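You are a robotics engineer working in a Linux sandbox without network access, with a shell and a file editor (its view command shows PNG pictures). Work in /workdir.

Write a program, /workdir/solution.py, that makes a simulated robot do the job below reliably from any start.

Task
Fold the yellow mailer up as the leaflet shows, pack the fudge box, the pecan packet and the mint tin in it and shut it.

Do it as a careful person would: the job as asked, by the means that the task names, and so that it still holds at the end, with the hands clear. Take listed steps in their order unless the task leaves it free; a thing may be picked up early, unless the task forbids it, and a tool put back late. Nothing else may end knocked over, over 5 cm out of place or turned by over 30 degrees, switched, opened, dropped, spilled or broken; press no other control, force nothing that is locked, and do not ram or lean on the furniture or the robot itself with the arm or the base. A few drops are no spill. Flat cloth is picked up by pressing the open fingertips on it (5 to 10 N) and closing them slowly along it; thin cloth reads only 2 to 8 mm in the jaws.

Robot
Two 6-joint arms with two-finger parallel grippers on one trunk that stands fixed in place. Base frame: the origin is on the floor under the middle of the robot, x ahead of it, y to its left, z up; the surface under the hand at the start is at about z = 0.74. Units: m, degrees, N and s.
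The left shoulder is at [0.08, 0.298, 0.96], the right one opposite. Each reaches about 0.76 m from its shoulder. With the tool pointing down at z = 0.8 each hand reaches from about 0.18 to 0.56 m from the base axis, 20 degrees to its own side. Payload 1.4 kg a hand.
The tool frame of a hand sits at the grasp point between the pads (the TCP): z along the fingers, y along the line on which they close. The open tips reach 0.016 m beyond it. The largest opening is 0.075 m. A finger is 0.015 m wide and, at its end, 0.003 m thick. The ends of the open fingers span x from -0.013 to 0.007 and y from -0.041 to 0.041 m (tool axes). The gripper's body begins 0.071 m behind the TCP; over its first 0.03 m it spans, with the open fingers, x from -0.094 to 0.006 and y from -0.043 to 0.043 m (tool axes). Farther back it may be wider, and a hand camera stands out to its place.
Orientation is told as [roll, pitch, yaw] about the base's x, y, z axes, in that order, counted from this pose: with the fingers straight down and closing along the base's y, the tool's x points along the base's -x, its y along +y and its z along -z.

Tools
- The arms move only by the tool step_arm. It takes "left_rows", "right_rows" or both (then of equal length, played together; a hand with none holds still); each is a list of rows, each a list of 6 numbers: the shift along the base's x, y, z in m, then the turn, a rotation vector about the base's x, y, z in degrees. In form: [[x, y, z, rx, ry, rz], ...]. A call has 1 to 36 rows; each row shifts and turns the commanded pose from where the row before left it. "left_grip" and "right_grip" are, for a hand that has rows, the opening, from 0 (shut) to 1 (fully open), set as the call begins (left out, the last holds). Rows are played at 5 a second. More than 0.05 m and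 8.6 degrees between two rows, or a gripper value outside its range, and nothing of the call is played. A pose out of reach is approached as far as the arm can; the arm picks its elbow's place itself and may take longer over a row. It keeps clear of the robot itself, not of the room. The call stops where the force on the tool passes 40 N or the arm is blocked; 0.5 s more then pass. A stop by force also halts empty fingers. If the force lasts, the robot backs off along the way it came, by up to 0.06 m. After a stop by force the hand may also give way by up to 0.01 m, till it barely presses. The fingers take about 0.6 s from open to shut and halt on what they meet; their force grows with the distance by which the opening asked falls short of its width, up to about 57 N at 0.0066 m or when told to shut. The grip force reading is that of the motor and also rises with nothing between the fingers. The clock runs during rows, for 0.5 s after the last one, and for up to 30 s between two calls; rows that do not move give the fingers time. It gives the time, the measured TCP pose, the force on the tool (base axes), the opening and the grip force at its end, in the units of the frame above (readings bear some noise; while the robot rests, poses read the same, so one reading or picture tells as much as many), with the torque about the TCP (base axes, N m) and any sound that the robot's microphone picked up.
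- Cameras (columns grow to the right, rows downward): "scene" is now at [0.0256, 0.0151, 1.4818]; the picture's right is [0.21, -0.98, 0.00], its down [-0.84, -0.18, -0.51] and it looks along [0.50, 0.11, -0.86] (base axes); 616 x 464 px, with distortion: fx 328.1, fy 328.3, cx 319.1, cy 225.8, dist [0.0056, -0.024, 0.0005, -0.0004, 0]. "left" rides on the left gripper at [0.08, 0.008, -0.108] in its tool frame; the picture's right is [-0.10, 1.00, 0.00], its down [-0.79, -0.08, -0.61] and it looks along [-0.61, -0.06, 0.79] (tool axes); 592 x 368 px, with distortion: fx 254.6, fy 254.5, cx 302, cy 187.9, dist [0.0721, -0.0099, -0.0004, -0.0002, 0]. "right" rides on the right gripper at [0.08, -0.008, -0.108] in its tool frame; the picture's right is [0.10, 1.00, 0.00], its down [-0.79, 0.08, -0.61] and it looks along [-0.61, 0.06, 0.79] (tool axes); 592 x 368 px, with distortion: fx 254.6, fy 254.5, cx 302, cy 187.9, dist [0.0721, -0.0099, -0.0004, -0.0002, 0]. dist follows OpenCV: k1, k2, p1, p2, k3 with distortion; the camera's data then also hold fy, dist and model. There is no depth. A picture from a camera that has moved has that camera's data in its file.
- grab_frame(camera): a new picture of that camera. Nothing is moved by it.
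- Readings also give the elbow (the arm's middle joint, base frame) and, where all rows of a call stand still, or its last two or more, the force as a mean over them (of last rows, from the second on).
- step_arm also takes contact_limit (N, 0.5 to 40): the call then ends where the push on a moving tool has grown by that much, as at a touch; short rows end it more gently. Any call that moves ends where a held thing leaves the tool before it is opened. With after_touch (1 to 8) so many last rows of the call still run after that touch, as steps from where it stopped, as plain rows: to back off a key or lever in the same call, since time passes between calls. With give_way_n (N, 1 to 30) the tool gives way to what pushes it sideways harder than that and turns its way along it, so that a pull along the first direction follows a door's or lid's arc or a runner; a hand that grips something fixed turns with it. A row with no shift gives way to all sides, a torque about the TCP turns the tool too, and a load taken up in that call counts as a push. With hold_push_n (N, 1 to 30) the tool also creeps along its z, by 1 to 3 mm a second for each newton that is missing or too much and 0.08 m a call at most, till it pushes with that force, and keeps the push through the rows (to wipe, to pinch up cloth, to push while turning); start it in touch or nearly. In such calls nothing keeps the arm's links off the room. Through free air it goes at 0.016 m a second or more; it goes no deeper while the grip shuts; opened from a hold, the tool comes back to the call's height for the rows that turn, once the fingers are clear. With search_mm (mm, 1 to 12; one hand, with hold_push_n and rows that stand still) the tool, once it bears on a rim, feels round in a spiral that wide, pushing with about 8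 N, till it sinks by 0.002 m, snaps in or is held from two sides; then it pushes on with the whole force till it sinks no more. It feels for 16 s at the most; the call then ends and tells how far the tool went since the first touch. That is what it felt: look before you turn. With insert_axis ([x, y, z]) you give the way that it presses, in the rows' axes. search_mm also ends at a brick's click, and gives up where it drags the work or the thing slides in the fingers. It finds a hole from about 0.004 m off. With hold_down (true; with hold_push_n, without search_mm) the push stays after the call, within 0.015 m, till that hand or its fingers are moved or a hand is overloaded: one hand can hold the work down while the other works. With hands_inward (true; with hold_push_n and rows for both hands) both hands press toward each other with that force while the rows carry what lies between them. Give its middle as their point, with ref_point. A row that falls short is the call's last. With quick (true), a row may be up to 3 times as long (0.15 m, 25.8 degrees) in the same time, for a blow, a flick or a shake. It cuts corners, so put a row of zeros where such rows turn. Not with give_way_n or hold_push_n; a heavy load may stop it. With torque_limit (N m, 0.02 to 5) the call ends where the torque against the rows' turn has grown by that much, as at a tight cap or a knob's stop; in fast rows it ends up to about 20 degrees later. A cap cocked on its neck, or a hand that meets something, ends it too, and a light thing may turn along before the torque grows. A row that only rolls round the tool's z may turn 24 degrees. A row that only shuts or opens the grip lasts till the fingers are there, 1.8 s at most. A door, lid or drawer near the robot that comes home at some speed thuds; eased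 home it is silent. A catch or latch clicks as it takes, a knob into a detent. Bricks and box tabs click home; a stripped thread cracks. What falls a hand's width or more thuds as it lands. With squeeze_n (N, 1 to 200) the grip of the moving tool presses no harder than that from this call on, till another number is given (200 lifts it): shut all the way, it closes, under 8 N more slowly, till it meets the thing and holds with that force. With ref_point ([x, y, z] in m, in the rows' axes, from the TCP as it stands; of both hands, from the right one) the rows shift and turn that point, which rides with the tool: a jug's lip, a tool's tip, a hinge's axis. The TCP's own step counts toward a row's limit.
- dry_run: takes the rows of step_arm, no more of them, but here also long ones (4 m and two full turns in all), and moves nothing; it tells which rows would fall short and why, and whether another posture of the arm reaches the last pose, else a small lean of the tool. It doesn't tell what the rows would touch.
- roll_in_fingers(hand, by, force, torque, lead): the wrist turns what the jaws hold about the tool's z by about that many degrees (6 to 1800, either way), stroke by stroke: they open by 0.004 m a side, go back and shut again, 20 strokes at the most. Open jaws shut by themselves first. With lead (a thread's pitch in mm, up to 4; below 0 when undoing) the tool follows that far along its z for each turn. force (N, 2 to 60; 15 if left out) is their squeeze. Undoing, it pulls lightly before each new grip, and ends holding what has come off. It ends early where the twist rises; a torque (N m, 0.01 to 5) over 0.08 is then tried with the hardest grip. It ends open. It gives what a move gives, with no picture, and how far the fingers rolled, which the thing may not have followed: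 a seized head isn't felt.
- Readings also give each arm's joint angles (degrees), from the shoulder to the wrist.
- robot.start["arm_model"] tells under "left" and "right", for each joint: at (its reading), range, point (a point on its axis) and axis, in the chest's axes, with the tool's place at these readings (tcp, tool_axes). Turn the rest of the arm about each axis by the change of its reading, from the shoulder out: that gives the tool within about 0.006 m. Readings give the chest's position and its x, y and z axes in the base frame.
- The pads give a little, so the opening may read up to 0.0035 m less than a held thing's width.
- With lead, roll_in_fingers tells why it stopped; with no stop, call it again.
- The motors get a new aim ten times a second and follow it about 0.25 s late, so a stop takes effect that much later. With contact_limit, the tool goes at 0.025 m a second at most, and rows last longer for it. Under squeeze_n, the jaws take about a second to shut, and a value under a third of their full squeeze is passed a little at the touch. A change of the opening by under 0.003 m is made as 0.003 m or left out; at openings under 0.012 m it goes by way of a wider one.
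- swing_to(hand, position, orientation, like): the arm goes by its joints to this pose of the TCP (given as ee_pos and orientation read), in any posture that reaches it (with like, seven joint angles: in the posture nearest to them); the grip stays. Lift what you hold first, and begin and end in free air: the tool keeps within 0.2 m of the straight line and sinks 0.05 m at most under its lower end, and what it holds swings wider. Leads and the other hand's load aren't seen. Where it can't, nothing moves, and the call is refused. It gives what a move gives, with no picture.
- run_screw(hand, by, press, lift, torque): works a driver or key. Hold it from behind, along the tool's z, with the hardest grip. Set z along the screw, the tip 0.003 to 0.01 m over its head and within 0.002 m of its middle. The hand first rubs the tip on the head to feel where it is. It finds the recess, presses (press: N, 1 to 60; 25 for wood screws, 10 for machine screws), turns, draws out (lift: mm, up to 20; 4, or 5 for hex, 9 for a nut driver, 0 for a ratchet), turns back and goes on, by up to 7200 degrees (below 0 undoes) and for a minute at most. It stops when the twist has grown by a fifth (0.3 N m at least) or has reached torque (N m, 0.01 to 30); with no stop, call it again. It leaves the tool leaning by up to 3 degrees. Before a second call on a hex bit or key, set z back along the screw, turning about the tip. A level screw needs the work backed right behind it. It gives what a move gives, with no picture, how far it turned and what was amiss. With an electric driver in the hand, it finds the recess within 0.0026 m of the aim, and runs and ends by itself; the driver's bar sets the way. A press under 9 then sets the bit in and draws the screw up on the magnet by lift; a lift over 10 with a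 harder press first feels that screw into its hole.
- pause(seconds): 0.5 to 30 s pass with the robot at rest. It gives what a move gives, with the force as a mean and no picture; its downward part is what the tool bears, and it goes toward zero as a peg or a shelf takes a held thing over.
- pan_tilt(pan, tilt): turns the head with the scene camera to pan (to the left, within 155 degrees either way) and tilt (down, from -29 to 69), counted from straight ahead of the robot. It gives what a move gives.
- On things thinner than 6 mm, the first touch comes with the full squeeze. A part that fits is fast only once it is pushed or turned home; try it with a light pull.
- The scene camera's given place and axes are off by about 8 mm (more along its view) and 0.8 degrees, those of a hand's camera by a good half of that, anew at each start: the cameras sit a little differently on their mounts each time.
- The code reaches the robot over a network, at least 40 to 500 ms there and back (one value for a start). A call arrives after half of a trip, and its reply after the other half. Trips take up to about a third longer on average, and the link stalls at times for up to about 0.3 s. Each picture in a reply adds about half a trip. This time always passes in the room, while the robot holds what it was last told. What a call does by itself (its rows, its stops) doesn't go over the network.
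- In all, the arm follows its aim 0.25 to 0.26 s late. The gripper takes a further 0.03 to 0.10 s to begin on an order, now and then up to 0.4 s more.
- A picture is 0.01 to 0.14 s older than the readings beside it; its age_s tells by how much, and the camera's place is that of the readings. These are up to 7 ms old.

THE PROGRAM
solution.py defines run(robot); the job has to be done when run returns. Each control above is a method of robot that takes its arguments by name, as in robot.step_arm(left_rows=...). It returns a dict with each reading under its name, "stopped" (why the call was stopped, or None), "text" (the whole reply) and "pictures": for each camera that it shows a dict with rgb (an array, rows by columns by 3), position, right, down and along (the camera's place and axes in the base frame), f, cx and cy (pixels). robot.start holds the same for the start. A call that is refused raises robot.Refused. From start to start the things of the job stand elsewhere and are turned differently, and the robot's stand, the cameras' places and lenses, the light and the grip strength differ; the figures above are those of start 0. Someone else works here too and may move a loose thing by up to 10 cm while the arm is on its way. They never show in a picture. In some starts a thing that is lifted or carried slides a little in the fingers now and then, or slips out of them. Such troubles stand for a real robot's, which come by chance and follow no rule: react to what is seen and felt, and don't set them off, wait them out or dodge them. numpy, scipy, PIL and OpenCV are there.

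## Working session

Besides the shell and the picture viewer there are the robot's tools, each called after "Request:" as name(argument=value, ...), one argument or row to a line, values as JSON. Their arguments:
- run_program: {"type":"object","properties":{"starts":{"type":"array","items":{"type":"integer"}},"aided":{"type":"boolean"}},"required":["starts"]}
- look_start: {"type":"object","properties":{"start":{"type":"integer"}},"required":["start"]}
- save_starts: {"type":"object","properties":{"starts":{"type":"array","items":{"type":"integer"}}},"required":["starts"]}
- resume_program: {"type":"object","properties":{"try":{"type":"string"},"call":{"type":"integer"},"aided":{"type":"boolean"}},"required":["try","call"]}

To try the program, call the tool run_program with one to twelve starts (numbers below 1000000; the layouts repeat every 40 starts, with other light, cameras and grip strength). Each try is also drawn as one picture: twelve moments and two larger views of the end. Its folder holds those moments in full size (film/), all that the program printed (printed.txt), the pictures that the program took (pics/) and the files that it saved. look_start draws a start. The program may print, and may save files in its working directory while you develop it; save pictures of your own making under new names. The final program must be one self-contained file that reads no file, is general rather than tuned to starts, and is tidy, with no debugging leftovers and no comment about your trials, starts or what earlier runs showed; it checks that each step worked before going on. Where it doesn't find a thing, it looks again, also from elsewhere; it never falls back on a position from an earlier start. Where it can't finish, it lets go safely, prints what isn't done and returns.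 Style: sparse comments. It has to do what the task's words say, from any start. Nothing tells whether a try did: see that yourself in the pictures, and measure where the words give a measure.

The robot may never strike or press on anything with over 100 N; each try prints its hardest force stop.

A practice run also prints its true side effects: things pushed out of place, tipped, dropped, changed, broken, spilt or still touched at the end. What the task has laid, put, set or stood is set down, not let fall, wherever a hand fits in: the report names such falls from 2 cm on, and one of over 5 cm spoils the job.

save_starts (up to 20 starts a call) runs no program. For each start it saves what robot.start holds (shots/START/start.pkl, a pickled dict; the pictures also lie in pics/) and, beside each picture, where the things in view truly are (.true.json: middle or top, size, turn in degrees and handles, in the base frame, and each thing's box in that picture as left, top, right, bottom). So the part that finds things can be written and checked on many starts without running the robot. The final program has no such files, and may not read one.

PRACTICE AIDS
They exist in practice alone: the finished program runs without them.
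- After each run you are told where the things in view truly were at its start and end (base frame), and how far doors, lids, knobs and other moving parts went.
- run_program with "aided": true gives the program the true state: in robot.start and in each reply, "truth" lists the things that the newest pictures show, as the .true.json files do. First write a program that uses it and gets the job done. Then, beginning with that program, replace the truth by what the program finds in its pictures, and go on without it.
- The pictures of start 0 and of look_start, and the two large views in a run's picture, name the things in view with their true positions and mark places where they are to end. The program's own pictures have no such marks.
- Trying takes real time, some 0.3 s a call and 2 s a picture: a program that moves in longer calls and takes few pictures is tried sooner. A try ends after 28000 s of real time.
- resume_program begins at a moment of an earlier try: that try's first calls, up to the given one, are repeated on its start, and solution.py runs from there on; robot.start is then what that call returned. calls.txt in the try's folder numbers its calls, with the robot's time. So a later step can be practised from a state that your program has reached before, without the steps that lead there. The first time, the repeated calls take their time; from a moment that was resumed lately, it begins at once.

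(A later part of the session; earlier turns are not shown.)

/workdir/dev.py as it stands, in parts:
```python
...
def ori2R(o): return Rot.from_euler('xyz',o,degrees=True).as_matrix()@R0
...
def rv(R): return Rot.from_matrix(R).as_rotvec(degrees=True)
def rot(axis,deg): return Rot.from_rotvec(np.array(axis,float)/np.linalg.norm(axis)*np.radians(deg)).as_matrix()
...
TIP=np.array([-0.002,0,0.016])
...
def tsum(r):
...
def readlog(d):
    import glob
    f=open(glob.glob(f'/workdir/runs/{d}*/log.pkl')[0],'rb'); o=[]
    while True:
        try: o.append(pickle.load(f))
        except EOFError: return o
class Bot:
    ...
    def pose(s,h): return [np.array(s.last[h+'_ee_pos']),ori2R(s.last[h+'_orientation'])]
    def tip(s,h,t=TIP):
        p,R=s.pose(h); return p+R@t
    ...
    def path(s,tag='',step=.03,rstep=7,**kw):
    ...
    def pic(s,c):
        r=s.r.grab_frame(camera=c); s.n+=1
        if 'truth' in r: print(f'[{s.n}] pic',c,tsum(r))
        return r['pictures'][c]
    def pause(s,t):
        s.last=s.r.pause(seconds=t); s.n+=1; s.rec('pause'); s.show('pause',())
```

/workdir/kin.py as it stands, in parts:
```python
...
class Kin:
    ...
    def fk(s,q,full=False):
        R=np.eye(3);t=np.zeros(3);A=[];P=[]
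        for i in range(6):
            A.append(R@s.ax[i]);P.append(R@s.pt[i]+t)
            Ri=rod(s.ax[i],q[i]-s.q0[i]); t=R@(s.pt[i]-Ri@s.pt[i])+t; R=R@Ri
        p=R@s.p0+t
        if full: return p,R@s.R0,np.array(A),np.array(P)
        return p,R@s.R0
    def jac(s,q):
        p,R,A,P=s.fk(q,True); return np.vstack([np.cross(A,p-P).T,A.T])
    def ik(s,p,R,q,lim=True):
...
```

```bash
cd /workdir; cat > tmp/an.py <<'E'
import sys; sys.path.insert(0,'/workdir')
from dev import *
np.set_printoptions(precision=2)
L=readlog('005')
h='left';K=L[0]['K'][h]
prev=None
for e in L[:28]:
    r=e['r'];q=np.radians(np.array(r[h+'_joint angles'])[J])
    pm,Rm=np.array(r[h+'_ee_pos']),ori2R(r[h+'_orientation'])
    qm,_=K.ik(pm,Rm,q); qc,_=K.ik(*e['cmd'][h],q)
    if prev is not None: print(e['n'],'dqc',np.degrees(qc-prev[0]),'dqm',np.degrees(qm-prev[1]),'err',np.degrees(qc-qm),(e['cmd'][h][0]-pm)*1000,r[h+'_force'])
    prev=qc,qm
print('fk err',np.degrees(qm-q))
for h in H:
  K=L[0]['K'][h];E=[];Dq=[];prev=None
  for e in L:
    r=e['r'];q=np.radians(np.array(r[h+'_joint angles'])[J])
    pm,Rm=np.array(r[h+'_ee_pos']),ori2R(r[h+'_orientation'])
    qm,_=K.ik(pm,Rm,q); qc,_=K.ik(*e['cmd'][h],q)
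    if prev is not None: E.append(np.degrees(qc-qm));Dq.append(np.degrees(qm-prev))
    prev=qm
  E=np.array(E);Dq=np.array(Dq)
  for j in range(6):
    a=E[Dq[:,j]>.2,j];b=E[Dq[:,j]<-.2,j]
    print(h,j,'up %.2f %.2f  down %.2f %.2f'%(a.mean(),a.std(),b.mean(),b.std()))
E
python3 tmp/an.py
```

```text
1 dqc [  1.62  17.4   13.34 -30.59  -0.42   2.02] dqm [  1.43  16.34  13.2  -29.75  -0.07   1.13] err [ 0.19  1.06  0.14 -0.85 -0.35  0.89] [ 0.7 -2.8 -6.1] [0.2, 0.1, 1.5]
2 dqc [ -0.8    3.92  14.3  -43.15 -17.02  34.08] dqm [ -0.76   4.32  13.22 -41.76 -16.39  33.44] err [ 0.16  0.66  1.22 -2.24 -0.98  1.53] [-2.02 -4.2  -5.23] [0.4, 0.4, 0.9]
3 dqc [ 0. -0.  0. -0.  0.  0.] dqm [-0.03 -0.03 -0.02 -0.75 -0.26  0.75] err [ 0.19  0.69  1.24 -1.49 -0.72  0.78] [-5.12 -2.9  -6.93] [-0.1, 0.1, 0.4]
4 dqc [ 0. -0.  0. -0.  0.  0.] dqm [ 0.   -0.    0.07 -0.06  0.    0.  ] err [ 0.19  0.7   1.17 -1.43 -0.72  0.77] [-4.92 -2.9  -6.73] [0.9, 1.1, 2.0]
5 dqc [ 0.1  -0.22  0.78 -0.59  0.04  0.1 ] dqm [ 0.06  0.02  0.77 -0.46 -0.    0.11] err [ 0.23  0.45  1.18 -1.55 -0.68  0.76] [-4.06 -3.15 -5.14] [0.2, 0.5, 0.1]
6 dqc [ 0.1  -0.21  0.78 -0.59  0.04  0.1 ] dqm [ 0.02  0.04  0.87 -0.57 -0.02  0.06] err [ 0.31  0.2   1.09 -1.57 -0.61  0.8 ] [-2.89 -3.7  -3.15] [1.4, -0.5, 0.2]
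7 dqc [ 0.11 -0.21  0.77 -0.59  0.04  0.1 ] dqm [ 0.01 -0.04  0.85 -0.63  0.    0.14] err [ 0.41  0.03  1.01 -1.53 -0.57  0.76] [-2.33 -4.25 -1.86] [0.3, -0.2, 0.7]
8 dqc [ 0.11 -0.2   0.77 -0.6   0.05  0.1 ] dqm [ 0.05  0.02  0.7  -0.6   0.03  0.05] err [ 0.47 -0.19  1.08 -1.53 -0.56  0.81] [-2.36 -4.6  -0.78] [0.8, 0.7, -0.3]
9 dqc [ 0.11 -0.2   0.76 -0.6   0.05  0.1 ] dqm [ 0.08 -0.03  1.04 -0.8  -0.05  0.02] err [ 0.49 -0.36  0.81 -1.33 -0.46  0.89] [-0.8  -4.74  1.11] [0.7, -0.2, 0.3]
10 dqc [-0.11  0.2  -0.76  0.6  -0.05 -0.1 ] dqm [ 0.02  0.05 -0.11 -0.08 -0.    0.02] err [ 0.36 -0.21  0.16 -0.66 -0.5   0.77] [ 0.94 -4.2   2.22] [1.2, 0.9, 0.3]
11 dqc [-0.11  0.2  -0.77  0.6  -0.05 -0.1 ] dqm [-0.03 -0.03  0.02 -0.01  0.03  0.07] err [ 0.28  0.02 -0.62 -0.06 -0.58  0.6 ] [ 3.47 -4.15  3.54] [-0.9, 1.0, -0.2]
12 dqc [-0.11  0.21 -0.77  0.59 -0.04 -0.1 ] dqm [ 0.02 -0.04 -0.7   0.12  0.01 -0.04] err [ 0.15  0.27 -0.69  0.42 -0.63  0.54] [ 1.71 -3.2   1.85] [-0.2, -0.3, 0.0]
13 dqc [-0.1   0.21 -0.78  0.59 -0.04 -0.1 ] dqm [-0.04  0.08 -0.9   0.26 -0.04  0.01] err [ 0.09  0.41 -0.57  0.75 -0.64  0.43] [-0.66 -2.45  0.06] [-1.6, 0.9, -0.9]
14 dqc [-0.1   0.22 -0.78  0.59 -0.04 -0.1 ] dqm [-0.18  0.07 -0.69  0.65 -0.03 -0.07] err [ 0.17  0.56 -0.66  0.69 -0.65  0.41] [-0.42 -3.   -0.43] [-1.5, 0.2, -0.3]
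15 dqc [-12.89 -16.12   6.34  25.87  -7.41 -86.05] dqm [-12.27 -14.7    5.01  25.51  -7.41 -83.17] err [-0.45 -0.87  0.68  1.05 -0.65 -2.47] [-5.64  1.09  1.2 ] [1.9, -0.4, -0.9]
16 dqc [ 0.  0. -0.  0.  0.  0.] dqm [ 0.03  0.11 -0.03  0.46 -0.01 -1.43] err [-0.48 -0.97  0.71  0.59 -0.64 -1.04] [-4.44  0.59  1.8 ] [1.3, 0.6, -0.8]
17 dqc [0. 0. 0. 0. 0. 0.] dqm [-0.02 -0.04  0.04  0.01 -0.   -0.03] err [-0.45 -0.94  0.67  0.59 -0.63 -1.01] [-4.24  0.49  1.8 ] [1.3, -0.1, -1.0]
18 dqc [ 0.22 -0.66  0.59 -0.03  0.03  0.24] dqm [ 0.05 -0.54  0.36  0.16  0.01  0.05] err [-0.28 -1.06  0.9   0.4  -0.61 -0.82] [-4.87 -0.42  1.43] [1.0, -0.4, -0.5]
19 dqc [ 0.23 -0.67  0.58 -0.02  0.04  0.25] dqm [ 0.12 -0.48  0.63 -0.   -0.01 -0.02] err [-0.16 -1.24  0.85  0.38 -0.56 -0.55] [-4.29 -0.92  2.35] [1.3, 0.2, -0.2]
20 dqc [ 0.23 -0.67  0.58 -0.01  0.04  0.25] dqm [ 0.06 -0.54  0.4   0.    0.   -0.  ] err [ 0.01 -1.36  1.02  0.36 -0.53 -0.29] [-5.32 -1.83  2.18] [1.0, -0.2, 0.0]
21 dqc [ 0.24 -0.67  0.57 -0.01  0.04  0.26] dqm [ 0.09 -0.86  0.75  0.11 -0.   -0.01] err [ 0.16 -1.18  0.85  0.24 -0.49 -0.02] [-4.25 -2.43  2.01] [2.6, 0.1, 0.0]
22 dqc [ 0.24 -0.68  0.57 -0.    0.04  0.26] dqm [ 0.03 -0.6   0.6  -0.09 -0.06  0.04] err [ 0.38 -1.25  0.81  0.33 -0.39  0.2 ] [-4.48 -3.23  2.34] [1.5, 1.3, -0.1]
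23 dqc [-0.24  0.68 -0.57  0.   -0.04 -0.26] dqm [-0.    0.01  0.01 -0.03 -0.   -0.  ] err [ 0.13 -0.59  0.23  0.36 -0.43 -0.06] [-1.85 -1.93  1.81] [1.1, 0.1, -0.6]
24 dqc [-0.24  0.67 -0.57  0.01 -0.04 -0.26] dqm [-0.11  0.02  0.03 -0.05 -0.   -0.01] err [ 0.    0.06 -0.37  0.41 -0.46 -0.31] [ 0.78 -1.13  1.38] [-0.1, 0.0, -1.1]
25 dqc [-0.23  0.67 -0.58  0.01 -0.04 -0.25] dqm [-0.14  0.15 -0.41  0.17 -0.01 -0.11] err [-0.09  0.58 -0.54  0.26 -0.49 -0.45] [ 1.61 -0.62 -0.15] [-1.3, -0.7, 0.0]
26 dqc [-0.23  0.67 -0.58  0.02 -0.04 -0.25] dqm [-0.03  0.46 -0.37 -0.12  0.01  0.07] err [-0.29  0.78 -0.75  0.4  -0.53 -0.78] [ 2.23  0.38 -0.27] [-1.6, 0.1, -0.1]
27 dqc [-0.22  0.66 -0.59  0.03 -0.03 -0.24] dqm [-0.08  0.78 -0.47 -0.05  0.05 -0.14] err [-0.44  0.66 -0.87  0.48 -0.61 -0.88] [3.06 0.99 0.7 ] [0.2, -0.7, 0.4]
fk err [ 0.04 -0.02  0.06 -0.15 -0.01  0.01]
left 0 up 0.24 0.14  down -0.28 0.13
left 1 up 1.09 0.27  down -1.32 0.22
left 2 up 0.92 0.28  down -0.74 0.31
left 3 up 0.66 0.55  down -1.10 0.54
left 4 up 1.10 0.45  down -1.10 0.45
left 5 up 0.91 0.54  down -1.31 0.56
right 0 up 0.29 0.14  down -0.29 0.11
right 1 up 0.63 0.49  down -1.04 0.56
right 2 up 0.82 0.26  down -0.80 0.21
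right 3 up 0.59 0.33  down -0.88 0.48
right 4 up 0.86 0.53  down -0.97 0.71
right 5 up 0.72 0.49  down -0.86 0.43
```

```bash
cd /workdir; cat > tmp/an2.py <<'E'
import sys; sys.path.insert(0,'/workdir')
from dev import *
np.set_printoptions(precision=2)
L=readlog('005')
for h in H:
  K=L[0]['K'][h];E=[];T=[];Q=[]
  for e in L[1:]:
    r=e['r'];q=np.radians(np.array(r[h+'_joint angles'])[J])
    pm,Rm=np.array(r[h+'_ee_pos']),ori2R(r[h+'_orientation'])
    qm,_=K.ik(pm,Rm,q); qc,_=K.ik(*e['cmd'][h],q)
    E.append(qc-qm);T.append(-K.jac(qm).T@np.r_[r[h+'_force'],r[h+'_ft_torque']])
  E=np.array(E);T=np.array(T)
  for j in range(6):
    A=np.c_[E[:,j],np.ones(len(E))];c=np.linalg.lstsq(A,T[:,j],rcond=None)[0]
    print(h,j,c,np.std(A@c-T[:,j]).round(3),np.std(T[:,j]).round(3))
E
python3 tmp/an2.py
```

```text
left 0 [12.19  0.01] 0.229 0.235
left 1 [-3.58 -0.04] 0.273 0.28
left 2 [31.3  -0.11] 0.322 0.554
left 3 [-10.24  -0.1 ] 0.349 0.381
left 4 [ 1.7  -0.01] 0.094 0.096
left 5 [0.44 0.  ] 0.049 0.05
right 0 [ 8.8 -0. ] 0.168 0.174
right 1 [-6.98 -0.05] 0.201 0.225
right 2 [31.77 -0.09] 0.283 0.507
right 3 [-10.99  -0.01] 0.284 0.317
right 4 [ 0.88 -0.01] 0.089 0.09
right 5 [1.28 0.01] 0.043 0.046
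```

```bash
cd /workdir; cat > dev2.py <<'E'
from dev import *
import re
FR=np.radians([.28,1.05,.82,.7,.7,.75])
KP=np.array([80,80,80,10,10,10.])
class Bot2(Bot):
    def __init__(s,robot,resume=None):
        s.st=None
        s.r=robot; s.last=robot.start; s.n=0; s.log=open('log.pkl','wb')
        if resume:
            for e in readlog(resume[0]):
                if e['n']<=resume[1]: s.cmd=e['cmd']; s.K=e['K']; s.st=e['st']; s.last=e['r']; pickle.dump(e,s.log)
            s.n=resume[1]
        else:
            s.K={h:Kin(robot.start,h) for h in H}; s.cmd={h:s.pose(h) for h in H}
            s.st={h:dict(q=s.qm(h),s=np.zeros(6),F=np.zeros(3)) for h in H}; s.rec(None)
    def rec(s,args):
        pickle.dump(dict(n=s.n,cmd=s.cmd,K=s.K,st=s.st,args=args,r={k:v for k,v in s.last.items() if k!='pictures'}),s.log); s.log.flush()
    def qm(s,h): return s.K[h].ik(*s.pose(h),s.q(h),lim=False)[0]
    def des(s,h):
        p,R=s.K[h].fk(s.st[h]['q']); return p+R@TIP,R
    def dtip(s,h): return s.des(h)[0]
    def sync(s,h):
        s.st[h]['q']=s.qm(h)
    def show(s,tag,hs=H):
        r=s.last
        o=f"[{s.n}] {tag} "
        for h in hs:
            o+=f"{h[0]}{np.round(s.tip(h)*1000,1)} e{np.round((s.dtip(h)-s.tip(h))*1000,1)} F{r[h+'_force']} "
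        ex=[l for l in r['text'].split('\n') if not l.startswith(('time','left_','right_','chest','head','left joints','right joints'))]
        print(o,'|',tsum(r),'|',' '.join(ex)[:130])
    def cmdpose(s,h,q,sg,F):
        K=s.K[h]; p,R,A,P=K.fk(q,True)
        tau=np.cross(A,p+R@TIP-P)@F
        return K.fk(np.clip(q+FR*sg+tau/KP,K.lim[:,0]+.002,K.lim[:,1]-.002))
    def path(s,tag='',step=.03,rstep=6,hold=0,quiet=False,**kw):
        hs=[h for h in H if h in kw]
        W={h:kw.pop(h) for h in hs}
        for h in hs:
            if isinstance(W[h],tuple): W[h]=[W[h]]
        cur={h:list(s.des(h))+[s.st[h]['F']] for h in hs}
        st={h:dict(s.st[h]) for h in hs}
        seq={h:[] for h in hs}
        for i in range(max(len(W[h]) for h in hs)):
            n=1;tg={}
            for h in hs:
                w=list(W[h][min(i,len(W[h])-1)])+[None,None]
                tg[h]=[c if x is None else np.array(x,float) for x,c in zip(w,cur[h])]
                n=max(n,int(np.ceil(np.linalg.norm(tg[h][0]-cur[h][0])/step-1e-3)),int(np.ceil(np.linalg.norm(rv(tg[h][1]@cur[h][1].T))/rstep)),int(np.ceil(np.linalg.norm(tg[h][2]-cur[h][2])/3)))
            for h in hs:
                p,R,F=tg[h]; w=rv(R@cur[h][1].T)
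                for k in range(1,n+1):
                    Rk=Rot.from_rotvec(w*k/n,degrees=True).as_matrix()@cur[h][1]
                    pk=cur[h][0]+(p-cur[h][0])*k/n-Rk@TIP
                    q,e=s.K[h].ik(pk,Rk,st[h]['q'])
                    if e>1e-3: raise RuntimeError(f'unreachable {tag} {h} {pk} {np.degrees(q)}')
                    st[h]=dict(q=q,s=np.clip(st[h]['s']+(q-st[h]['q'])/np.radians(.15),-1,1),F=cur[h][2]+(F-cur[h][2])*k/n)
                    seq[h].append(st[h])
                cur[h]=tg[h]
        for h in hs: seq[h]+=[seq[h][-1]]*hold
        s.play(seq,kw)
        if not quiet: s.show(tag,hs)
        return s.last
    def play(s,seq,kw={}):
        hs=list(seq)
        poses={h:[s.cmd[h]] for h in hs}; sts={h:[s.st[h]] for h in hs}
        for i in range(len(seq[hs[0]])):
            tg={h:s.cmdpose(h,seq[h][i]['q'],seq[h][i]['s'],seq[h][i]['F']) for h in hs}
            n=int(max(max(np.linalg.norm(tg[h][0]-poses[h][-1][0])/.049,np.linalg.norm(rv(tg[h][1]@poses[h][-1][1].T))/8.4) for h in hs))+1
            for h in hs:
                p0,Ra=poses[h][-1]; w=rv(tg[h][1]@Ra.T)
                for k in range(1,n+1):
                    poses[h].append([p0+(tg[h][0]-p0)*k/n,Rot.from_rotvec(w*k/n,degrees=True).as_matrix()@Ra]); sts[h].append(seq[h][i])
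        N=len(poses[hs[0]])-1
        for a in range(0,N,36):
            args=dict(kw); b=min(a+36,N)
            for h in hs:
                P=poses[h]
                args[h+'_rows']=[[float(x) for x in list(P[i+1][0]-P[i][0])+list(rv(P[i+1][1]@P[i][1].T))] for i in range(a,b)]
                s.cmd[h]=P[b]; s.st[h]=dict(sts[h][b])
            s.last=s.r.step_arm(**args); s.n+=1
            if s.last['stopped']:
                k=a+int(re.search(r'row (\d+)',s.last['stopped']).group(1))
                for h in hs:
                    (p0,Ra),(p1,Rb)=poses[h][k-1],poses[h][k]; d=p1-p0
                    if d@d>1e-10:
                        u=(s.pose(h)[0]-p0)@d/(d@d); s.cmd[h]=[p0+u*d,Rot.from_rotvec(rv(Rb@Ra.T)*np.clip(u,0,1),degrees=True).as_matrix()@Ra]
                    else: s.cmd[h]=[p0,Ra]
                    s.st[h]=dict(sts[h][k]); s.sync(h)
                s.rec(args); break
            s.rec(args)
E
cat > solution.py <<'E'
import sys; sys.path.insert(0,'/workdir')
from dev2 import *
def run(robot):
    b=Bot2(robot)
    D=ori2R([0,0,0])
    b.path('away',left=([0.3,0.3,0.9],D),right=([0.35,-0.1,0.9],D),left_grip=0,right_grip=0)
    RL=rot(X,-12)@D
    b.path('up',left=([0.397,0.35,0.77],RL),right=([0.40,0.05,0.77],rot(X,10)@D),hold=2)
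    b.path('down',right=([0.40,0.05,0.741],None),left=([0.397,0.35,0.741],None),step=.01,hold=2)
    for f in (2,4,6,8,10,12):
        b.path('press',right=(None,None,[0,0,-f]),hold=3)
    b.pic('left')
    for i in range(5):
        b.path('slide',left=(b.dtip('left')-[0,0.003,0],None))
    b.pic('left')
    b.path('push',left=(None,None,[0,-2,0]))
    for i in range(8):
        b.path('lift',left=(b.dtip('left')+[0,0,0.002],None))
    b.pic('left');b.pic('scene')
E
```

```text
(no output)
```

Request:
run_program(
  starts=[0],
  aided=true,
)

```text
start 0: the program ran to its end; ended at 27 s after 27 calls; force stops 0; side effects: care box is still touched; care box left inner is still touched; picture: runs/006_start0/film.png
truly, at the start (base frame, m): yellow mailer middle [0.4, 0.108, 0.741], turned -89.0 degrees; fudge box middle [0.301, 0.407, 0.749], turned -158.0 degrees; yellow mailer inside top [0.404, 0.108, 0.743], turned -89.0 degrees; pecan packet middle [0.553, 0.327, 0.748], turned -106.0 degrees; mint tin middle [0.438, -0.321, 0.748], turned 178.0 degrees; yellow mailer right front ear middle [0.317, -0.007, 0.741], turned to -0.0 degrees (shut 90.0, open 0.0); yellow mailer left front ear middle [0.313, 0.22, 0.741], turned to -0.0 degrees (shut 90.0, open 0.0); yellow mailer right outer wall middle [0.402, -0.018, 0.741], turned to -0.0 degrees (shut 90.0, open 0.0); yellow mailer front wall middle [0.314, 0.106, 0.741], turned to 0.0 degrees (shut 90.0, open 0.0); yellow mailer right wall top middle [0.403, -0.054, 0.741], turned to 0.0 degrees (shut 90.0, open 0.0); yellow mailer left wall top middle [0.398, 0.27, 0.741], turned to 0.0 degrees (shut 90.0, open 0.0); yellow mailer right inner wall middle [0.403, -0.089, 0.741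], turned to 0.0 degrees (shut 90.0, open 0.0); yellow mailer left inner wall middle [0.397, 0.305, 0.741], turned to 0.0 degrees (shut 90.0, open 0.0); yellow mailer left outer wall middle [0.398, 0.234, 0.741], turned to -0.0 degrees (shut 90.0, open 0.0); yellow mailer left back ear middle [0.483, 0.223, 0.741], turned to 0.0 degrees (shut 90.0, open 0.0); yellow mailer right back ear middle [0.487, -0.004, 0.741], turned to 0.0 degrees (shut 90.0, open 0.0)
truly, at the end (base frame, m): yellow mailer middle [0.4, 0.108, 0.741], turned -89.0 degrees; fudge box middle [0.301, 0.407, 0.749], turned -158.0 degrees; yellow mailer inside top [0.404, 0.108, 0.743], turned -89.0 degrees; pecan packet middle [0.553, 0.327, 0.748], turned -106.0 degrees; yellow mailer left inner wall middle [0.397, 0.305, 0.75], turned to 1.7 degrees (shut 90.0, open 0.0); yellow mailer right outer wall middle [0.402, -0.018, 0.741], turned to 0.0 degrees (shut 90.0, open 0.0); yellow mailer left wall top middle [0.398, 0.27, 0.746], turned to 2.0 degrees (shut 90.0, open 0.0); yellow mailer front wall middle [0.314, 0.107, 0.741], turned to 0.0 degrees (shut 90.0, open 0.0); yellow mailer right front ear middle [0.317, -0.007, 0.742], turned to 0.0 degrees (shut 90.0, open 0.0); yellow mailer right wall top middle [0.403, -0.054, 0.742], turned to -0.0 degrees (shut 90.0, open 0.0); yellow mailer left outer wall middle [0.398, 0.234, 0.744], turned to 3.6 degrees (shut 90.0, open 0.0); yellow mailer back wall middle [0.487, 0.109, 0.741], turned to 0.0 degrees (shut 90.0, open 0.0); yellow mailer right back ear middle [0.487, -0.004, 0.741], turned to 0.0 degrees (shut 90.0, open 0.0); yellow mailer right inner wall middle [0.403, -0.089, 0.742], turned to -0.0 degrees (shut 90.0, open 0.0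); yellow mailer left front ear middle [0.313, 0.22, 0.742], turned to 0.0 degrees (shut 90.0, open 0.0); yellow mailer left back ear middle [0.483, 0.223, 0.742], turned to -0.0 degrees (shut 90.0, open 0.0)
truly, parts that move: yellow mailer right front ear turns from 90 (shut) to 0 (open) degrees: -0 at the start, -0 to -0 on the way, 0 at the end; yellow mailer left front ear turns from 90 (shut) to 0 (open) degrees: -0 at the start, -0 to -0 on the way, 0 at the end; yellow mailer right outer wall turns from 90 (shut) to 0 (open) degrees: -0 at the start, -0 to -0 on the way, 0 at the end; yellow mailer front wall turns from 90 (shut) to 0 (open) degrees: 0 at the start, 0 to 0 on the way, 0 at the end; yellow mailer right wall top turns from 90 (shut) to 0 (open) degrees: 0 at the start, 0 to 0 on the way, -0 at the end; yellow mailer left wall top turns from 90 (shut) to 0 (open) degrees: 0 at the start, 0 to 2 on the way, 2 at the end; yellow mailer right inner wall turns from 90 (shut) to 0 (open) degrees: 0 at the start, 0 to 0 on the way, -0 at the end; yellow mailer left inner wall turns from 90 (shut) to 0 (open) degrees: 0 at the start, 0 to 1.7 on the way, 1.7 at the end
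| 
[3] down l[395.1 350.3 740.2] e[ 1.9 -0.3  0.8] F[-0.4, 0.4, 0.5] r[399.7  50.2 743.6] e[ 0.3 -0.2 -2.6] F[0.8, 0.2, 3.1]  | M[0.4, 0.108, 0.741] y-89 t0  | 
[4] press r[399.6  50.  743.3] e[ 0.4 -0.  -2.3] F[-0.1, -1.3, 4.8]  | M[0.4, 0.108, 0.741] y-89 t0  | 
[5] press r[399.7  49.4 742.9] e[ 0.3  0.6 -1.9] F[-0.2, -1.4, 6.9]  | M[0.4, 0.108, 0.741] y-89 t0  | 
[6] press r[399.5  49.1 742.6] e[ 0.5  0.9 -1.6] F[0.9, -1.5, 9.0]  | M[0.4, 0.108, 0.741] y-89 t0  | 
[7] press r[399.3  48.7 742.3] e[ 0.7  1.3 -1.3] F[0.6, -1.1, 12.1]  | M[0.4, 0.108, 0.741] y-89 t0  | 
[8] press r[399.2  48.5 742.1] e[ 0.8  1.5 -1.1] F[0.8, -2.9, 14.6]  | M[0.4, 0.108, 0.741] y-89 t0  | 
[9] press r[399.2  48.2 741.8] e[ 0.8  1.8 -0.8] F[0.5, -0.8, 15.3]  | M[0.4, 0.108, 0.741] y-89 t0  | 
[10] pic left M[0.4, 0.108, 0.741] y-89 t0 
[11] slide l[394.7 348.  739.5] e[ 2.3 -1.   1.5] F[2.0, 2.7, 2.6]  | M[0.4, 0.108, 0.741] y-89 t0  | 
[12] slide l[394.9 347.7 739.7] e[ 2.1 -3.7  1.3] F[1.4, 1.7, 2.9]  | M[0.4, 0.108, 0.741] y-89 t0  | 
[13] slide l[395.6 342.8 739.7] e[ 1.4 -1.8  1.3] F[2.2, 1.7, 2.4]  | M[0.4, 0.108, 0.741] y-89 t0  | 
[14] slide l[395.9 341.9 739.7] e[ 1.1 -3.9  1.3] F[1.3, 2.7, -0.4]  | M[0.4, 0.108, 0.741] y-89 t0  | 
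[15] slide l[396.1 339.6 739.7] e[ 0.9 -4.6  1.3] F[1.4, 1.4, -0.2]  | M[0.4, 0.108, 0.741] y-89 t0  | 
[16] pic left M[0.4, 0.108, 0.741] y-89 t0 
[17] push l[395.4 336.  739.7] e[ 1.6 -1.   1.3] F[0.7, 3.2, -0.3]  | M[0.4, 0.108, 0.741] y-89 t0  | 
[18] lift l[394.8 335.6 740.2] e[ 2.2 -0.6  2.8] F[1.4, 4.1, -0.2]  | M[0.4, 0.108, 0.741] y-89 t0  | 
[19] lift l[394.7 335.7 740.4] e[ 2.3 -0.7  4.6] F[-0.1, 3.0, -1.0]  | M[0.4, 0.108, 0.741] y-89 t0  | 
[20] lift l[394.8 335.8 742.3] e[ 2.2 -0.8  4.7] F[-0.9, 2.7, -1.2]  | M[0.4, 0.108, 0.741] y-89 t0  | 
[21] lift l[395.1 335.6 746.7] e[ 1.9 -0.6  2.3] F[-0.3, 2.2, -0.5]  | M[0.4, 0.108, 0.741] y-89 t0 lo=2  | 
[22] lift l[395.1 335.8 748.2] e[ 1.9 -0.8  2.8] F[-0.6, 2.5, -0.3]  | M[0.4, 0.108, 0.741] y-89 t0 lo=2 lt=1  | 
[23] lift l[395.  335.8 749. ] e[ 2.  -0.8  4. ] F[-0.1, 2.3, -1.8]  | M[0.4, 0.108, 0.741] y-89 t0 lo=3 lt=1 li=1  | 
[24] lift l[395.  335.4 751.2] e[ 2.  -0.4  3.8] F[0.1, 2.8, -1.7]  | M[0.4, 0.108, 0.741] y-89 t0 lo=3 lt=2 li=1  | 
[25] lift l[394.9 335.6 753. ] e[ 2.1 -0.6  4. ] F[0.0, 1.9, -1.5]  | M[0.4, 0.108, 0.741] y-89 t0 lo=4 lt=2 li=2  | 
[26] pic left M[0.4, 0.108, 0.741] y-89 t0 lo=4 lt=2 li=2 
[27] pic scene M[0.4, 0.108, 0.741] y-89 t0 lo=4 lt=2 li=2
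```

```bash
cd /workdir; cat > solution.py <<'E'
import sys; sys.path.insert(0,'/workdir')
from dev2 import *
def run(robot):
    b=Bot2(robot,('006',25))
    D=ori2R([0,0,0])
    def P(a,r): return np.array([0.397,0.2014+r*np.cos(np.radians(a)),0.7415+r*np.sin(np.radians(a))])
    b.pic('scene')
    for a in (12,18,24,30):
        b.path('arc',left=(P(a,.1335),rot(X,-12-a)@D,[0,-1.5,0]),step=.005)
    for r in (.125,.11,.09):
        b.path('in',left=(P(28,r),None,[0,0,0]),step=.005)
    b.pic('left');b.pic('scene')
    b.path('in',left=(P(35,.055),None),step=.005)
    for a in (45,60,75,90,105):
        b.path('arc',left=(P(a,.055),None),step=.005)
        b.path('back',left=(P(15,.08),None),step=.01)
        b.pause(2)
        b.path('in',left=(P(35,.055),None),step=.01,quiet=True)
    b.pic('left');b.pic('scene')
    b.path('back',left=(P(15,.08),None),step=.01)
    b.pause(10);b.pause(30)
E
```

```text
(no output)
```

Request:
resume_program(
  try="006_start0",
  call=25,
  aided=true,
)

```text
start 0: the program ran to its end; ended at 124 s after 36 calls; force stops 0; side effects: care box is still touched; picture: runs/007_start0/film.png
truly, at the start (base frame, m): yellow mailer middle [0.4, 0.108, 0.741], turned -89.0 degrees; fudge box middle [0.301, 0.407, 0.749], turned -158.0 degrees; yellow mailer inside top [0.404, 0.108, 0.743], turned -89.0 degrees; pecan packet middle [0.553, 0.327, 0.748], turned -106.0 degrees; mint tin middle [0.438, -0.321, 0.748], turned 178.0 degrees; yellow mailer right front ear middle [0.317, -0.007, 0.741], turned to -0.0 degrees (shut 90.0, open 0.0); yellow mailer left front ear middle [0.313, 0.22, 0.741], turned to -0.0 degrees (shut 90.0, open 0.0); yellow mailer right outer wall middle [0.402, -0.018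, 0.741], turned to -0.0 degrees (shut 90.0, open 0.0); yellow mailer front wall middle [0.314, 0.106, 0.741], turned to 0.0 degrees (shut 90.0, open 0.0); yellow mailer right wall top middle [0.403, -0.054, 0.741], turned to 0.0 degrees (shut 90.0, open 0.0); yellow mailer left wall top middle [0.398, 0.27, 0.741], turned to 0.0 degrees (shut 90.0, open 0.0); yellow mailer right inner wall middle [0.403, -0.089, 0.741], turned to 0.0 degrees (shut 90.0, open 0.0); yellow mailer left inner wall middle [0.397, 0.305, 0.741], turned to 0.0 degrees (shut 90.0, open 0.0); yellow mailer left outer wall middle [0.398, 0.234, 0.741], turned to -0.0 degrees (shut 90.0, open 0.0); yellow mailer left back ear middle [0.483, 0.223, 0.741], turned to 0.0 degrees (shut 90.0, open 0.0); yellow mailer right back ear middle [0.487, -0.004, 0.741], turned to 0.0 degrees (shut 90.0, open 0.0)
truly, at the end (base frame, m): yellow mailer middle [0.4, 0.108, 0.741], turned -89.0 degrees; fudge box middle [0.301, 0.407, 0.749], turned -158.0 degrees; yellow mailer inside top [0.404, 0.108, 0.743], turned -89.0 degrees; pecan packet middle [0.553, 0.327, 0.748], turned -106.0 degrees; mint tin middle [0.438, -0.321, 0.748], turned 178.0 degrees; yellow mailer left inner wall middle [0.397, 0.305, 0.743], turned to 0.9 degrees (shut 90.0, open 0.0); yellow mailer left wall top middle [0.398, 0.27, 0.742], turned to 0.7 degrees (shut 90.0, open 0.0); yellow mailer left outer wall middle [0.398, 0.234, 0.742], turned to 0.0 degrees (shut 90.0, open 0.0); yellow mailer right outer wall middle [0.402, -0.018, 0.742], turned to 0.0 degrees (shut 90.0, open 0.0); yellow mailer front wall middle [0.314, 0.107, 0.741], turned to 0.0 degrees (shut 90.0, open 0.0); yellow mailer right front ear middle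 [0.317, -0.007, 0.742], turned to 0.0 degrees (shut 90.0, open 0.0); yellow mailer right wall top middle [0.403, -0.054, 0.742], turned to -0.0 degrees (shut 90.0, open 0.0); yellow mailer back wall middle [0.487, 0.11, 0.741], turned to 0.0 degrees (shut 90.0, open 0.0); yellow mailer right back ear middle [0.487, -0.004, 0.742], turned to 0.0 degrees (shut 90.0, open 0.0); yellow mailer left back ear middle [0.484, 0.223, 0.742], turned to -0.0 degrees (shut 90.0, open 0.0); yellow mailer left front ear middle [0.313, 0.221, 0.742], turned to 0.0 degrees (shut 90.0, open 0.0)
truly, parts that move: yellow mailer right front ear turns from 90 (shut) to 0 (open) degrees: -0 at the start, -0 to -0 on the way, 0 at the end; yellow mailer left front ear turns from 90 (shut) to 0 (open) degrees: -0 at the start, -0 to -0 on the way, 0 at the end; yellow mailer right outer wall turns from 90 (shut) to 0 (open) degrees: -0 at the start, -0 to -0 on the way, 0 at the end; yellow mailer front wall turns from 90 (shut) to 0 (open) degrees: 0 at the start, 0 to 0 on the way, 0 at the end; yellow mailer right wall top turns from 90 (shut) to 0 (open) degrees: 0 at the start, 0 to 0 on the way, -0 at the end; yellow mailer left wall top turns from 90 (shut) to 0 (open) degrees: 0 at the start, 0 to 2 on the way, 0.7 at the end; yellow mailer right inner wall turns from 90 (shut) to 0 (open) degrees: 0 at the start, 0 to 0 on the way, -0 at the end; yellow mailer left inner wall turns from 90 (shut) to 0 (open) degrees: 0 at the start, 0 to 1.7 on the way, 0.9 at the end
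 2.6 -0.1] F[-1.6, -0.5, 0.4]  | M[0.4, 0.108, 0.741] y-89 t0 li=1  | 
[28] arc l[396.5 322.8 784.2] e[ 0.5  5.6 -1.5] F[-1.7, -1.2, 0.5]  | M[0.4, 0.108, 0.741] y-89 t0 li=1  | 
[29] arc l[396.9 319.1 797.6] e[ 0.1  4.3 -1.8] F[-2.0, -0.9, 0.0]  | M[0.4, 0.108, 0.741] y-89 t0 li=1  | 
[30] arc l[396.9 313.2 809.7] e[ 0.1  3.8 -1.4] F[-1.4, -0.7, 0.9]  | M[0.4, 0.108, 0.741] y-89 t0 li=1  | 
[31] in l[395.  309.7 801.7] e[ 2.   2.  -1.5] F[-0.1, -0.3, 0.2]  | M[0.4, 0.108, 0.741] y-89 t0 li=1  | 
[32] in l[394.6 298.1 792.7] e[2.4 0.4 0.5] F[1.7, 2.3, -1.2]  | M[0.4, 0.108, 0.741] y-89 t0 li=1  | 
[33] in l[394.5 280.2 781.3] e[2.5 0.6 2.5] F[1.6, 1.1, 0.0]  | M[0.4, 0.108, 0.741] y-89 t0 li=1  | 
[34] pic left M[0.4, 0.108, 0.741] y-89 t0 li=1 
[35] pic scene M[0.4, 0.108, 0.741] y-89 t0 li=1 
[36] in l[393.1 246.  769.3] e[3.9 0.5 3.7] F[1.6, 1.5, -0.1]  | M[0.4, 0.108, 0.741] y-89 t0 li=1  | 
[37] arc l[394.9 241.  777.4] e[ 2.1 -0.7  3. ] F[1.2, 1.1, -1.0]  | M[0.4, 0.108, 0.741] y-89 t0 li=1  | 
[38] back l[399.8 280.1 763.8] e[-2.8 -1.4 -1.6] F[-2.4, -1.3, 0.8]  | M[0.4, 0.108, 0.741] y-89 t0 li=1  | 
[39] pause  | M[0.4, 0.108, 0.741] y-89 t0 li=1  | 
[41] arc l[396.1 228.9 785.2] e[0.9 0.  3.9] F[1.9, 0.8, -1.1]  | M[0.4, 0.108, 0.741] y-89 t0 li=1  | 
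[42] back l[398.7 278.9 761.8] e[-1.7 -0.2  0.4] F[-2.2, -0.1, 0.0]  | M[0.4, 0.108, 0.741] y-89 t0 li=1  | 
[43] pause  | M[0.4, 0.108, 0.741] y-89 t0 li=1  | 
[45] arc l[394.1 216.1 791.3] e[ 2.9 -0.4  3.3] F[1.8, 1.1, -1.0]  | M[0.4, 0.108, 0.741] y-89 t0 li=1  | 
[46] back l[399.7 278.9 763. ] e[-2.7 -0.3 -0.8] F[-1.3, -0.7, 0.4]  | M[0.4, 0.108, 0.741] y-89 t0 li=1  | 
[47] pause  | M[0.4, 0.108, 0.741] y-89 t0 li=1  | 
[49] arc l[394.4 202.6 792.9] e[ 2.6 -1.2  3.6] F[1.3, 1.0, -0.6]  | M[0.4, 0.108, 0.741] y-89 t0  | 
[50] back l[399.1 279.  762.4] e[-2.1 -0.3 -0.2] F[-1.3, 0.1, 1.3]  | M[0.4, 0.108, 0.741] y-89 t0  | 
[51] pause  | M[0.4, 0.108, 0.741] y-89 t0  | 
[53] arc l[394.4 186.9 789.9] e[2.6 0.3 4.7] F[2.0, 0.6, -0.9]  | M[0.4, 0.108, 0.741] y-89 t0  | 
[54] back l[398.8 279.  761.8] e[-1.8 -0.3  0.4] F[-1.9, -0.5, 0.3]  | M[0.4, 0.108, 0.741] y-89 t0  | 
[55] pause  | M[0.4, 0.108, 0.741] y-89 t0  | 
[57] pic left M[0.4, 0.108, 0.741] y-89 t0 
[58] pic scene M[0.4, 0.108, 0.741] y-89 t0 
[59] back l[398.1 278.2 762.4] e[-1.1  0.5 -0.2] F[-2.1, -0.8, -0.2]  | M[0.4, 0.108, 0.741] y-89 t0  | 
[60] pause  | M[0.4, 0.108, 0.741] y-89 t0  | 
[61] pause  | M[0.4, 0.108, 0.741] y-89 t0  |
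```

```bash
cd /workdir; cat > solution.py <<'E'
import sys; sys.path.insert(0,'/workdir')
from dev2 import *
def run(robot):
    b=Bot2(robot,('006',25))
    D=ori2R([0,0,0])
    def P(a,r): return np.array([0.397,0.2014+r*np.cos(np.radians(a)),0.7415+r*np.sin(np.radians(a))])
    b.pic('scene')
    b.path('push',left=(None,None,[0,-3,0]))
    for a in (10,14,18,24,30,36):
        b.path('arc',left=(P(a,.1335),None),step=.005)
    b.pic('left');b.pic('scene')
    for r in (.125,.11,.09):
        b.path('in',left=(P(36,r),rot(X,-30)@D,[0,0,0]),step=.005)
    b.pic('left');b.pic('scene')
E
```

```text
(no output)
```

Request:
resume_program(
  try="006_start0",
  call=25,
  aided=true,
)

```text
start 0: the program ran to its end; ended at 40 s after 15 calls; force stops 0; side effects: care box is still touched; picture: runs/008_start0/film.png
truly, at the start (base frame, m): yellow mailer middle [0.4, 0.108, 0.741], turned -89.0 degrees; fudge box middle [0.301, 0.407, 0.749], turned -158.0 degrees; yellow mailer inside top [0.404, 0.108, 0.743], turned -89.0 degrees; pecan packet middle [0.553, 0.327, 0.748], turned -106.0 degrees; mint tin middle [0.438, -0.321, 0.748], turned 178.0 degrees; yellow mailer right front ear middle [0.317, -0.007, 0.741], turned to -0.0 degrees (shut 90.0, open 0.0); yellow mailer left front ear middle [0.313, 0.22, 0.741], turned to -0.0 degrees (shut 90.0, open 0.0); yellow mailer right outer wall middle [0.402, -0.018, 0.741], turned to -0.0 degrees (shut 90.0, open 0.0); yellow mailer front wall middle [0.314, 0.106, 0.741], turned to 0.0 degrees (shut 90.0, open 0.0); yellow mailer right wall top middle [0.403, -0.054, 0.741], turned to 0.0 degrees (shut 90.0, open 0.0); yellow mailer left wall top middle [0.398, 0.27, 0.741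], turned to 0.0 degrees (shut 90.0, open 0.0); yellow mailer right inner wall middle [0.403, -0.089, 0.741], turned to 0.0 degrees (shut 90.0, open 0.0); yellow mailer left inner wall middle [0.397, 0.305, 0.741], turned to 0.0 degrees (shut 90.0, open 0.0); yellow mailer left outer wall middle [0.398, 0.234, 0.741], turned to -0.0 degrees (shut 90.0, open 0.0); yellow mailer left back ear middle [0.483, 0.223, 0.741], turned to 0.0 degrees (shut 90.0, open 0.0); yellow mailer right back ear middle [0.487, -0.004, 0.741], turned to 0.0 degrees (shut 90.0, open 0.0)
truly, at the end (base frame, m): yellow mailer middle [0.4, 0.108, 0.741], turned -89.0 degrees; fudge box middle [0.301, 0.407, 0.749], turned -158.0 degrees; yellow mailer inside top [0.404, 0.108, 0.743], turned -89.0 degrees; pecan packet middle [0.553, 0.327, 0.748], turned -106.0 degrees; mint tin middle [0.438, -0.321, 0.748], turned 178.0 degrees; yellow mailer left wall top middle [0.398, 0.27, 0.742], turned to 0.0 degrees (shut 90.0, open 0.0); yellow mailer left inner wall middle [0.397, 0.305, 0.742], turned to 0.1 degrees (shut 90.0, open 0.0); yellow mailer right outer wall middle [0.402, -0.018, 0.741], turned to 0.0 degrees (shut 90.0, open 0.0); yellow mailer left outer wall middle [0.398, 0.234, 0.742], turned to 0.1 degrees (shut 90.0, open 0.0); yellow mailer front wall middle [0.314, 0.107, 0.741], turned to 0.0 degrees (shut 90.0, open 0.0); yellow mailer right front ear middle [0.317, -0.007, 0.742], turned to 0.0 degrees (shut 90.0, open 0.0); yellow mailer right wall top middle [0.403, -0.054, 0.742], turned to -0.0 degrees (shut 90.0, open 0.0); yellow mailer back wall middle [0.487, 0.109, 0.741], turned to 0.0 degrees (shut 90.0, open 0.0); yellow mailer right back ear middle [0.487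, -0.004, 0.741], turned to 0.0 degrees (shut 90.0, open 0.0); yellow mailer left front ear middle [0.313, 0.22, 0.742], turned to 0.0 degrees (shut 90.0, open 0.0); yellow mailer left back ear middle [0.483, 0.223, 0.742], turned to -0.0 degrees (shut 90.0, open 0.0)
truly, parts that move: yellow mailer right front ear turns from 90 (shut) to 0 (open) degrees: -0 at the start, -0 to -0 on the way, 0 at the end; yellow mailer left front ear turns from 90 (shut) to 0 (open) degrees: -0 at the start, -0 to -0 on the way, 0 at the end; yellow mailer right outer wall turns from 90 (shut) to 0 (open) degrees: -0 at the start, -0 to -0 on the way, 0 at the end; yellow mailer front wall turns from 90 (shut) to 0 (open) degrees: 0 at the start, 0 to 0 on the way, 0 at the end; yellow mailer right wall top turns from 90 (shut) to 0 (open) degrees: 0 at the start, 0 to 0 on the way, -0 at the end; yellow mailer left wall top turns from 90 (shut) to 0 (open) degrees: 0 at the start, 0 to 4.9 on the way, 0 at the end; yellow mailer right inner wall turns from 90 (shut) to 0 (open) degrees: 0 at the start, 0 to 0 on the way, -0 at the end; yellow mailer left inner wall turns from 90 (shut) to 0 (open) degrees: 0 at the start, 0 to 4.5 on the way, 0.1 at the end
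[26] pic scene M[0.4, 0.108, 0.741] y-89 t0 lo=4 lt=2 li=2 
[27] push l[395.  334.9 754.5] e[2.  0.1 2.5] F[-0.5, 3.1, -1.2]  | M[0.4, 0.108, 0.741] y-89 t0 lo=4 lt=2 li=2  | 
[28] arc l[395.2 333.2 762.5] e[ 1.8 -0.4  2.1] F[0.3, 3.5, -0.8]  | M[0.4, 0.108, 0.741] y-89 t0 lo=5 lt=5 li=4  | 
[29] arc l[395.5 318.5 773. ] e[ 1.5 12.4  0.8] F[-0.4, -0.4, -1.5]  | M[0.4, 0.108, 0.741] y-89 t0  | 
[30] arc l[393.8 313.8 781.6] e[ 3.2 14.5  1.1] F[0.5, 0.4, -0.6]  | M[0.4, 0.108, 0.741] y-89 t0  | 
[31] arc l[393.2 309.  794.8] e[ 3.8 14.3  1. ] F[-0.7, -0.9, -1.3]  | M[0.4, 0.108, 0.741] y-89 t0  | 
[32] arc l[393.2 302.9 806.7] e[ 3.8 14.1  1.5] F[-0.3, 0.2, -0.8]  | M[0.4, 0.108, 0.741] y-89 t0  | 
[33] arc l[394.1 294.8 819.4] e[ 2.9 14.6  0.5] F[0.5, 0.0, -0.7]  | M[0.4, 0.108, 0.741] y-89 t0  | 
[34] pic left M[0.4, 0.108, 0.741] y-89 t0 
[35] pic scene M[0.4, 0.108, 0.741] y-89 t0 
[36] in l[396.  306.  812.8] e[ 1.  -3.5  2.2] F[-1.5, -0.4, 0.5]  | M[0.4, 0.108, 0.741] y-89 t0  | 
[37] in l[395.1 290.5 805.6] e[ 1.9 -0.2  0.5] F[0.4, -0.9, 1.7]  | M[0.4, 0.108, 0.741] y-89 t0  | 
[38] in l[395.1 276.3 794.6] e[ 1.9 -2.  -0.2] F[0.2, 1.2, 0.4]  | M[0.4, 0.108, 0.741] y-89 t0  | 
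[39] pic left M[0.4, 0.108, 0.741] y-89 t0 
[40] pic scene M[0.4, 0.108, 0.741] y-89 t0
```

```bash
cd /workdir; cat > solution.py <<'E'
import sys; sys.path.insert(0,'/workdir')
from dev2 import *
def run(robot):
    b=Bot2(robot,('006',9))
    D=ori2R([0,0,0])
    def P(a,r): return np.array([0.397,0.2014+r*np.cos(np.radians(a)),0.7415+r*np.sin(np.radians(a))])
    b.pic('scene')
    for g,tilt in ((1,6),(1,15),(0,3),(0,12)):
        R=rot(X,-tilt)@D
        off=-R@np.array([0,.0375*g,0])
        q=dict(quiet=True)
        b.path(left=(b.dtip('left')+[0,0,.02],None,[0,0,0]),**q)
        b.path(left=(np.array([0.397,0.345,0.76])+off,R,[0,0,0]),left_grip=g,hold=2,**q)
        b.path(left=(np.array([0.397,0.345,0.739])+off,R,[0,0,-1]),step=.01,hold=1,**q)
        b.path(f'push {g} {tilt}',left=(np.array([0.397,0.333,0.739])+off,R,[0,-3,-1]),step=.004,hold=1)
        b.path('arc',left=[(P(a,.1325)+off,None,[0,-3,0]) for a in (3,7,12,17)],step=.02)
        for i in range(2): b.pause(3)
        b.path(left=(b.dtip('left')+[0,0.02,0],None,[0,0,0]),**q)
        b.pause(1)
E
```

```text
(no output)
```

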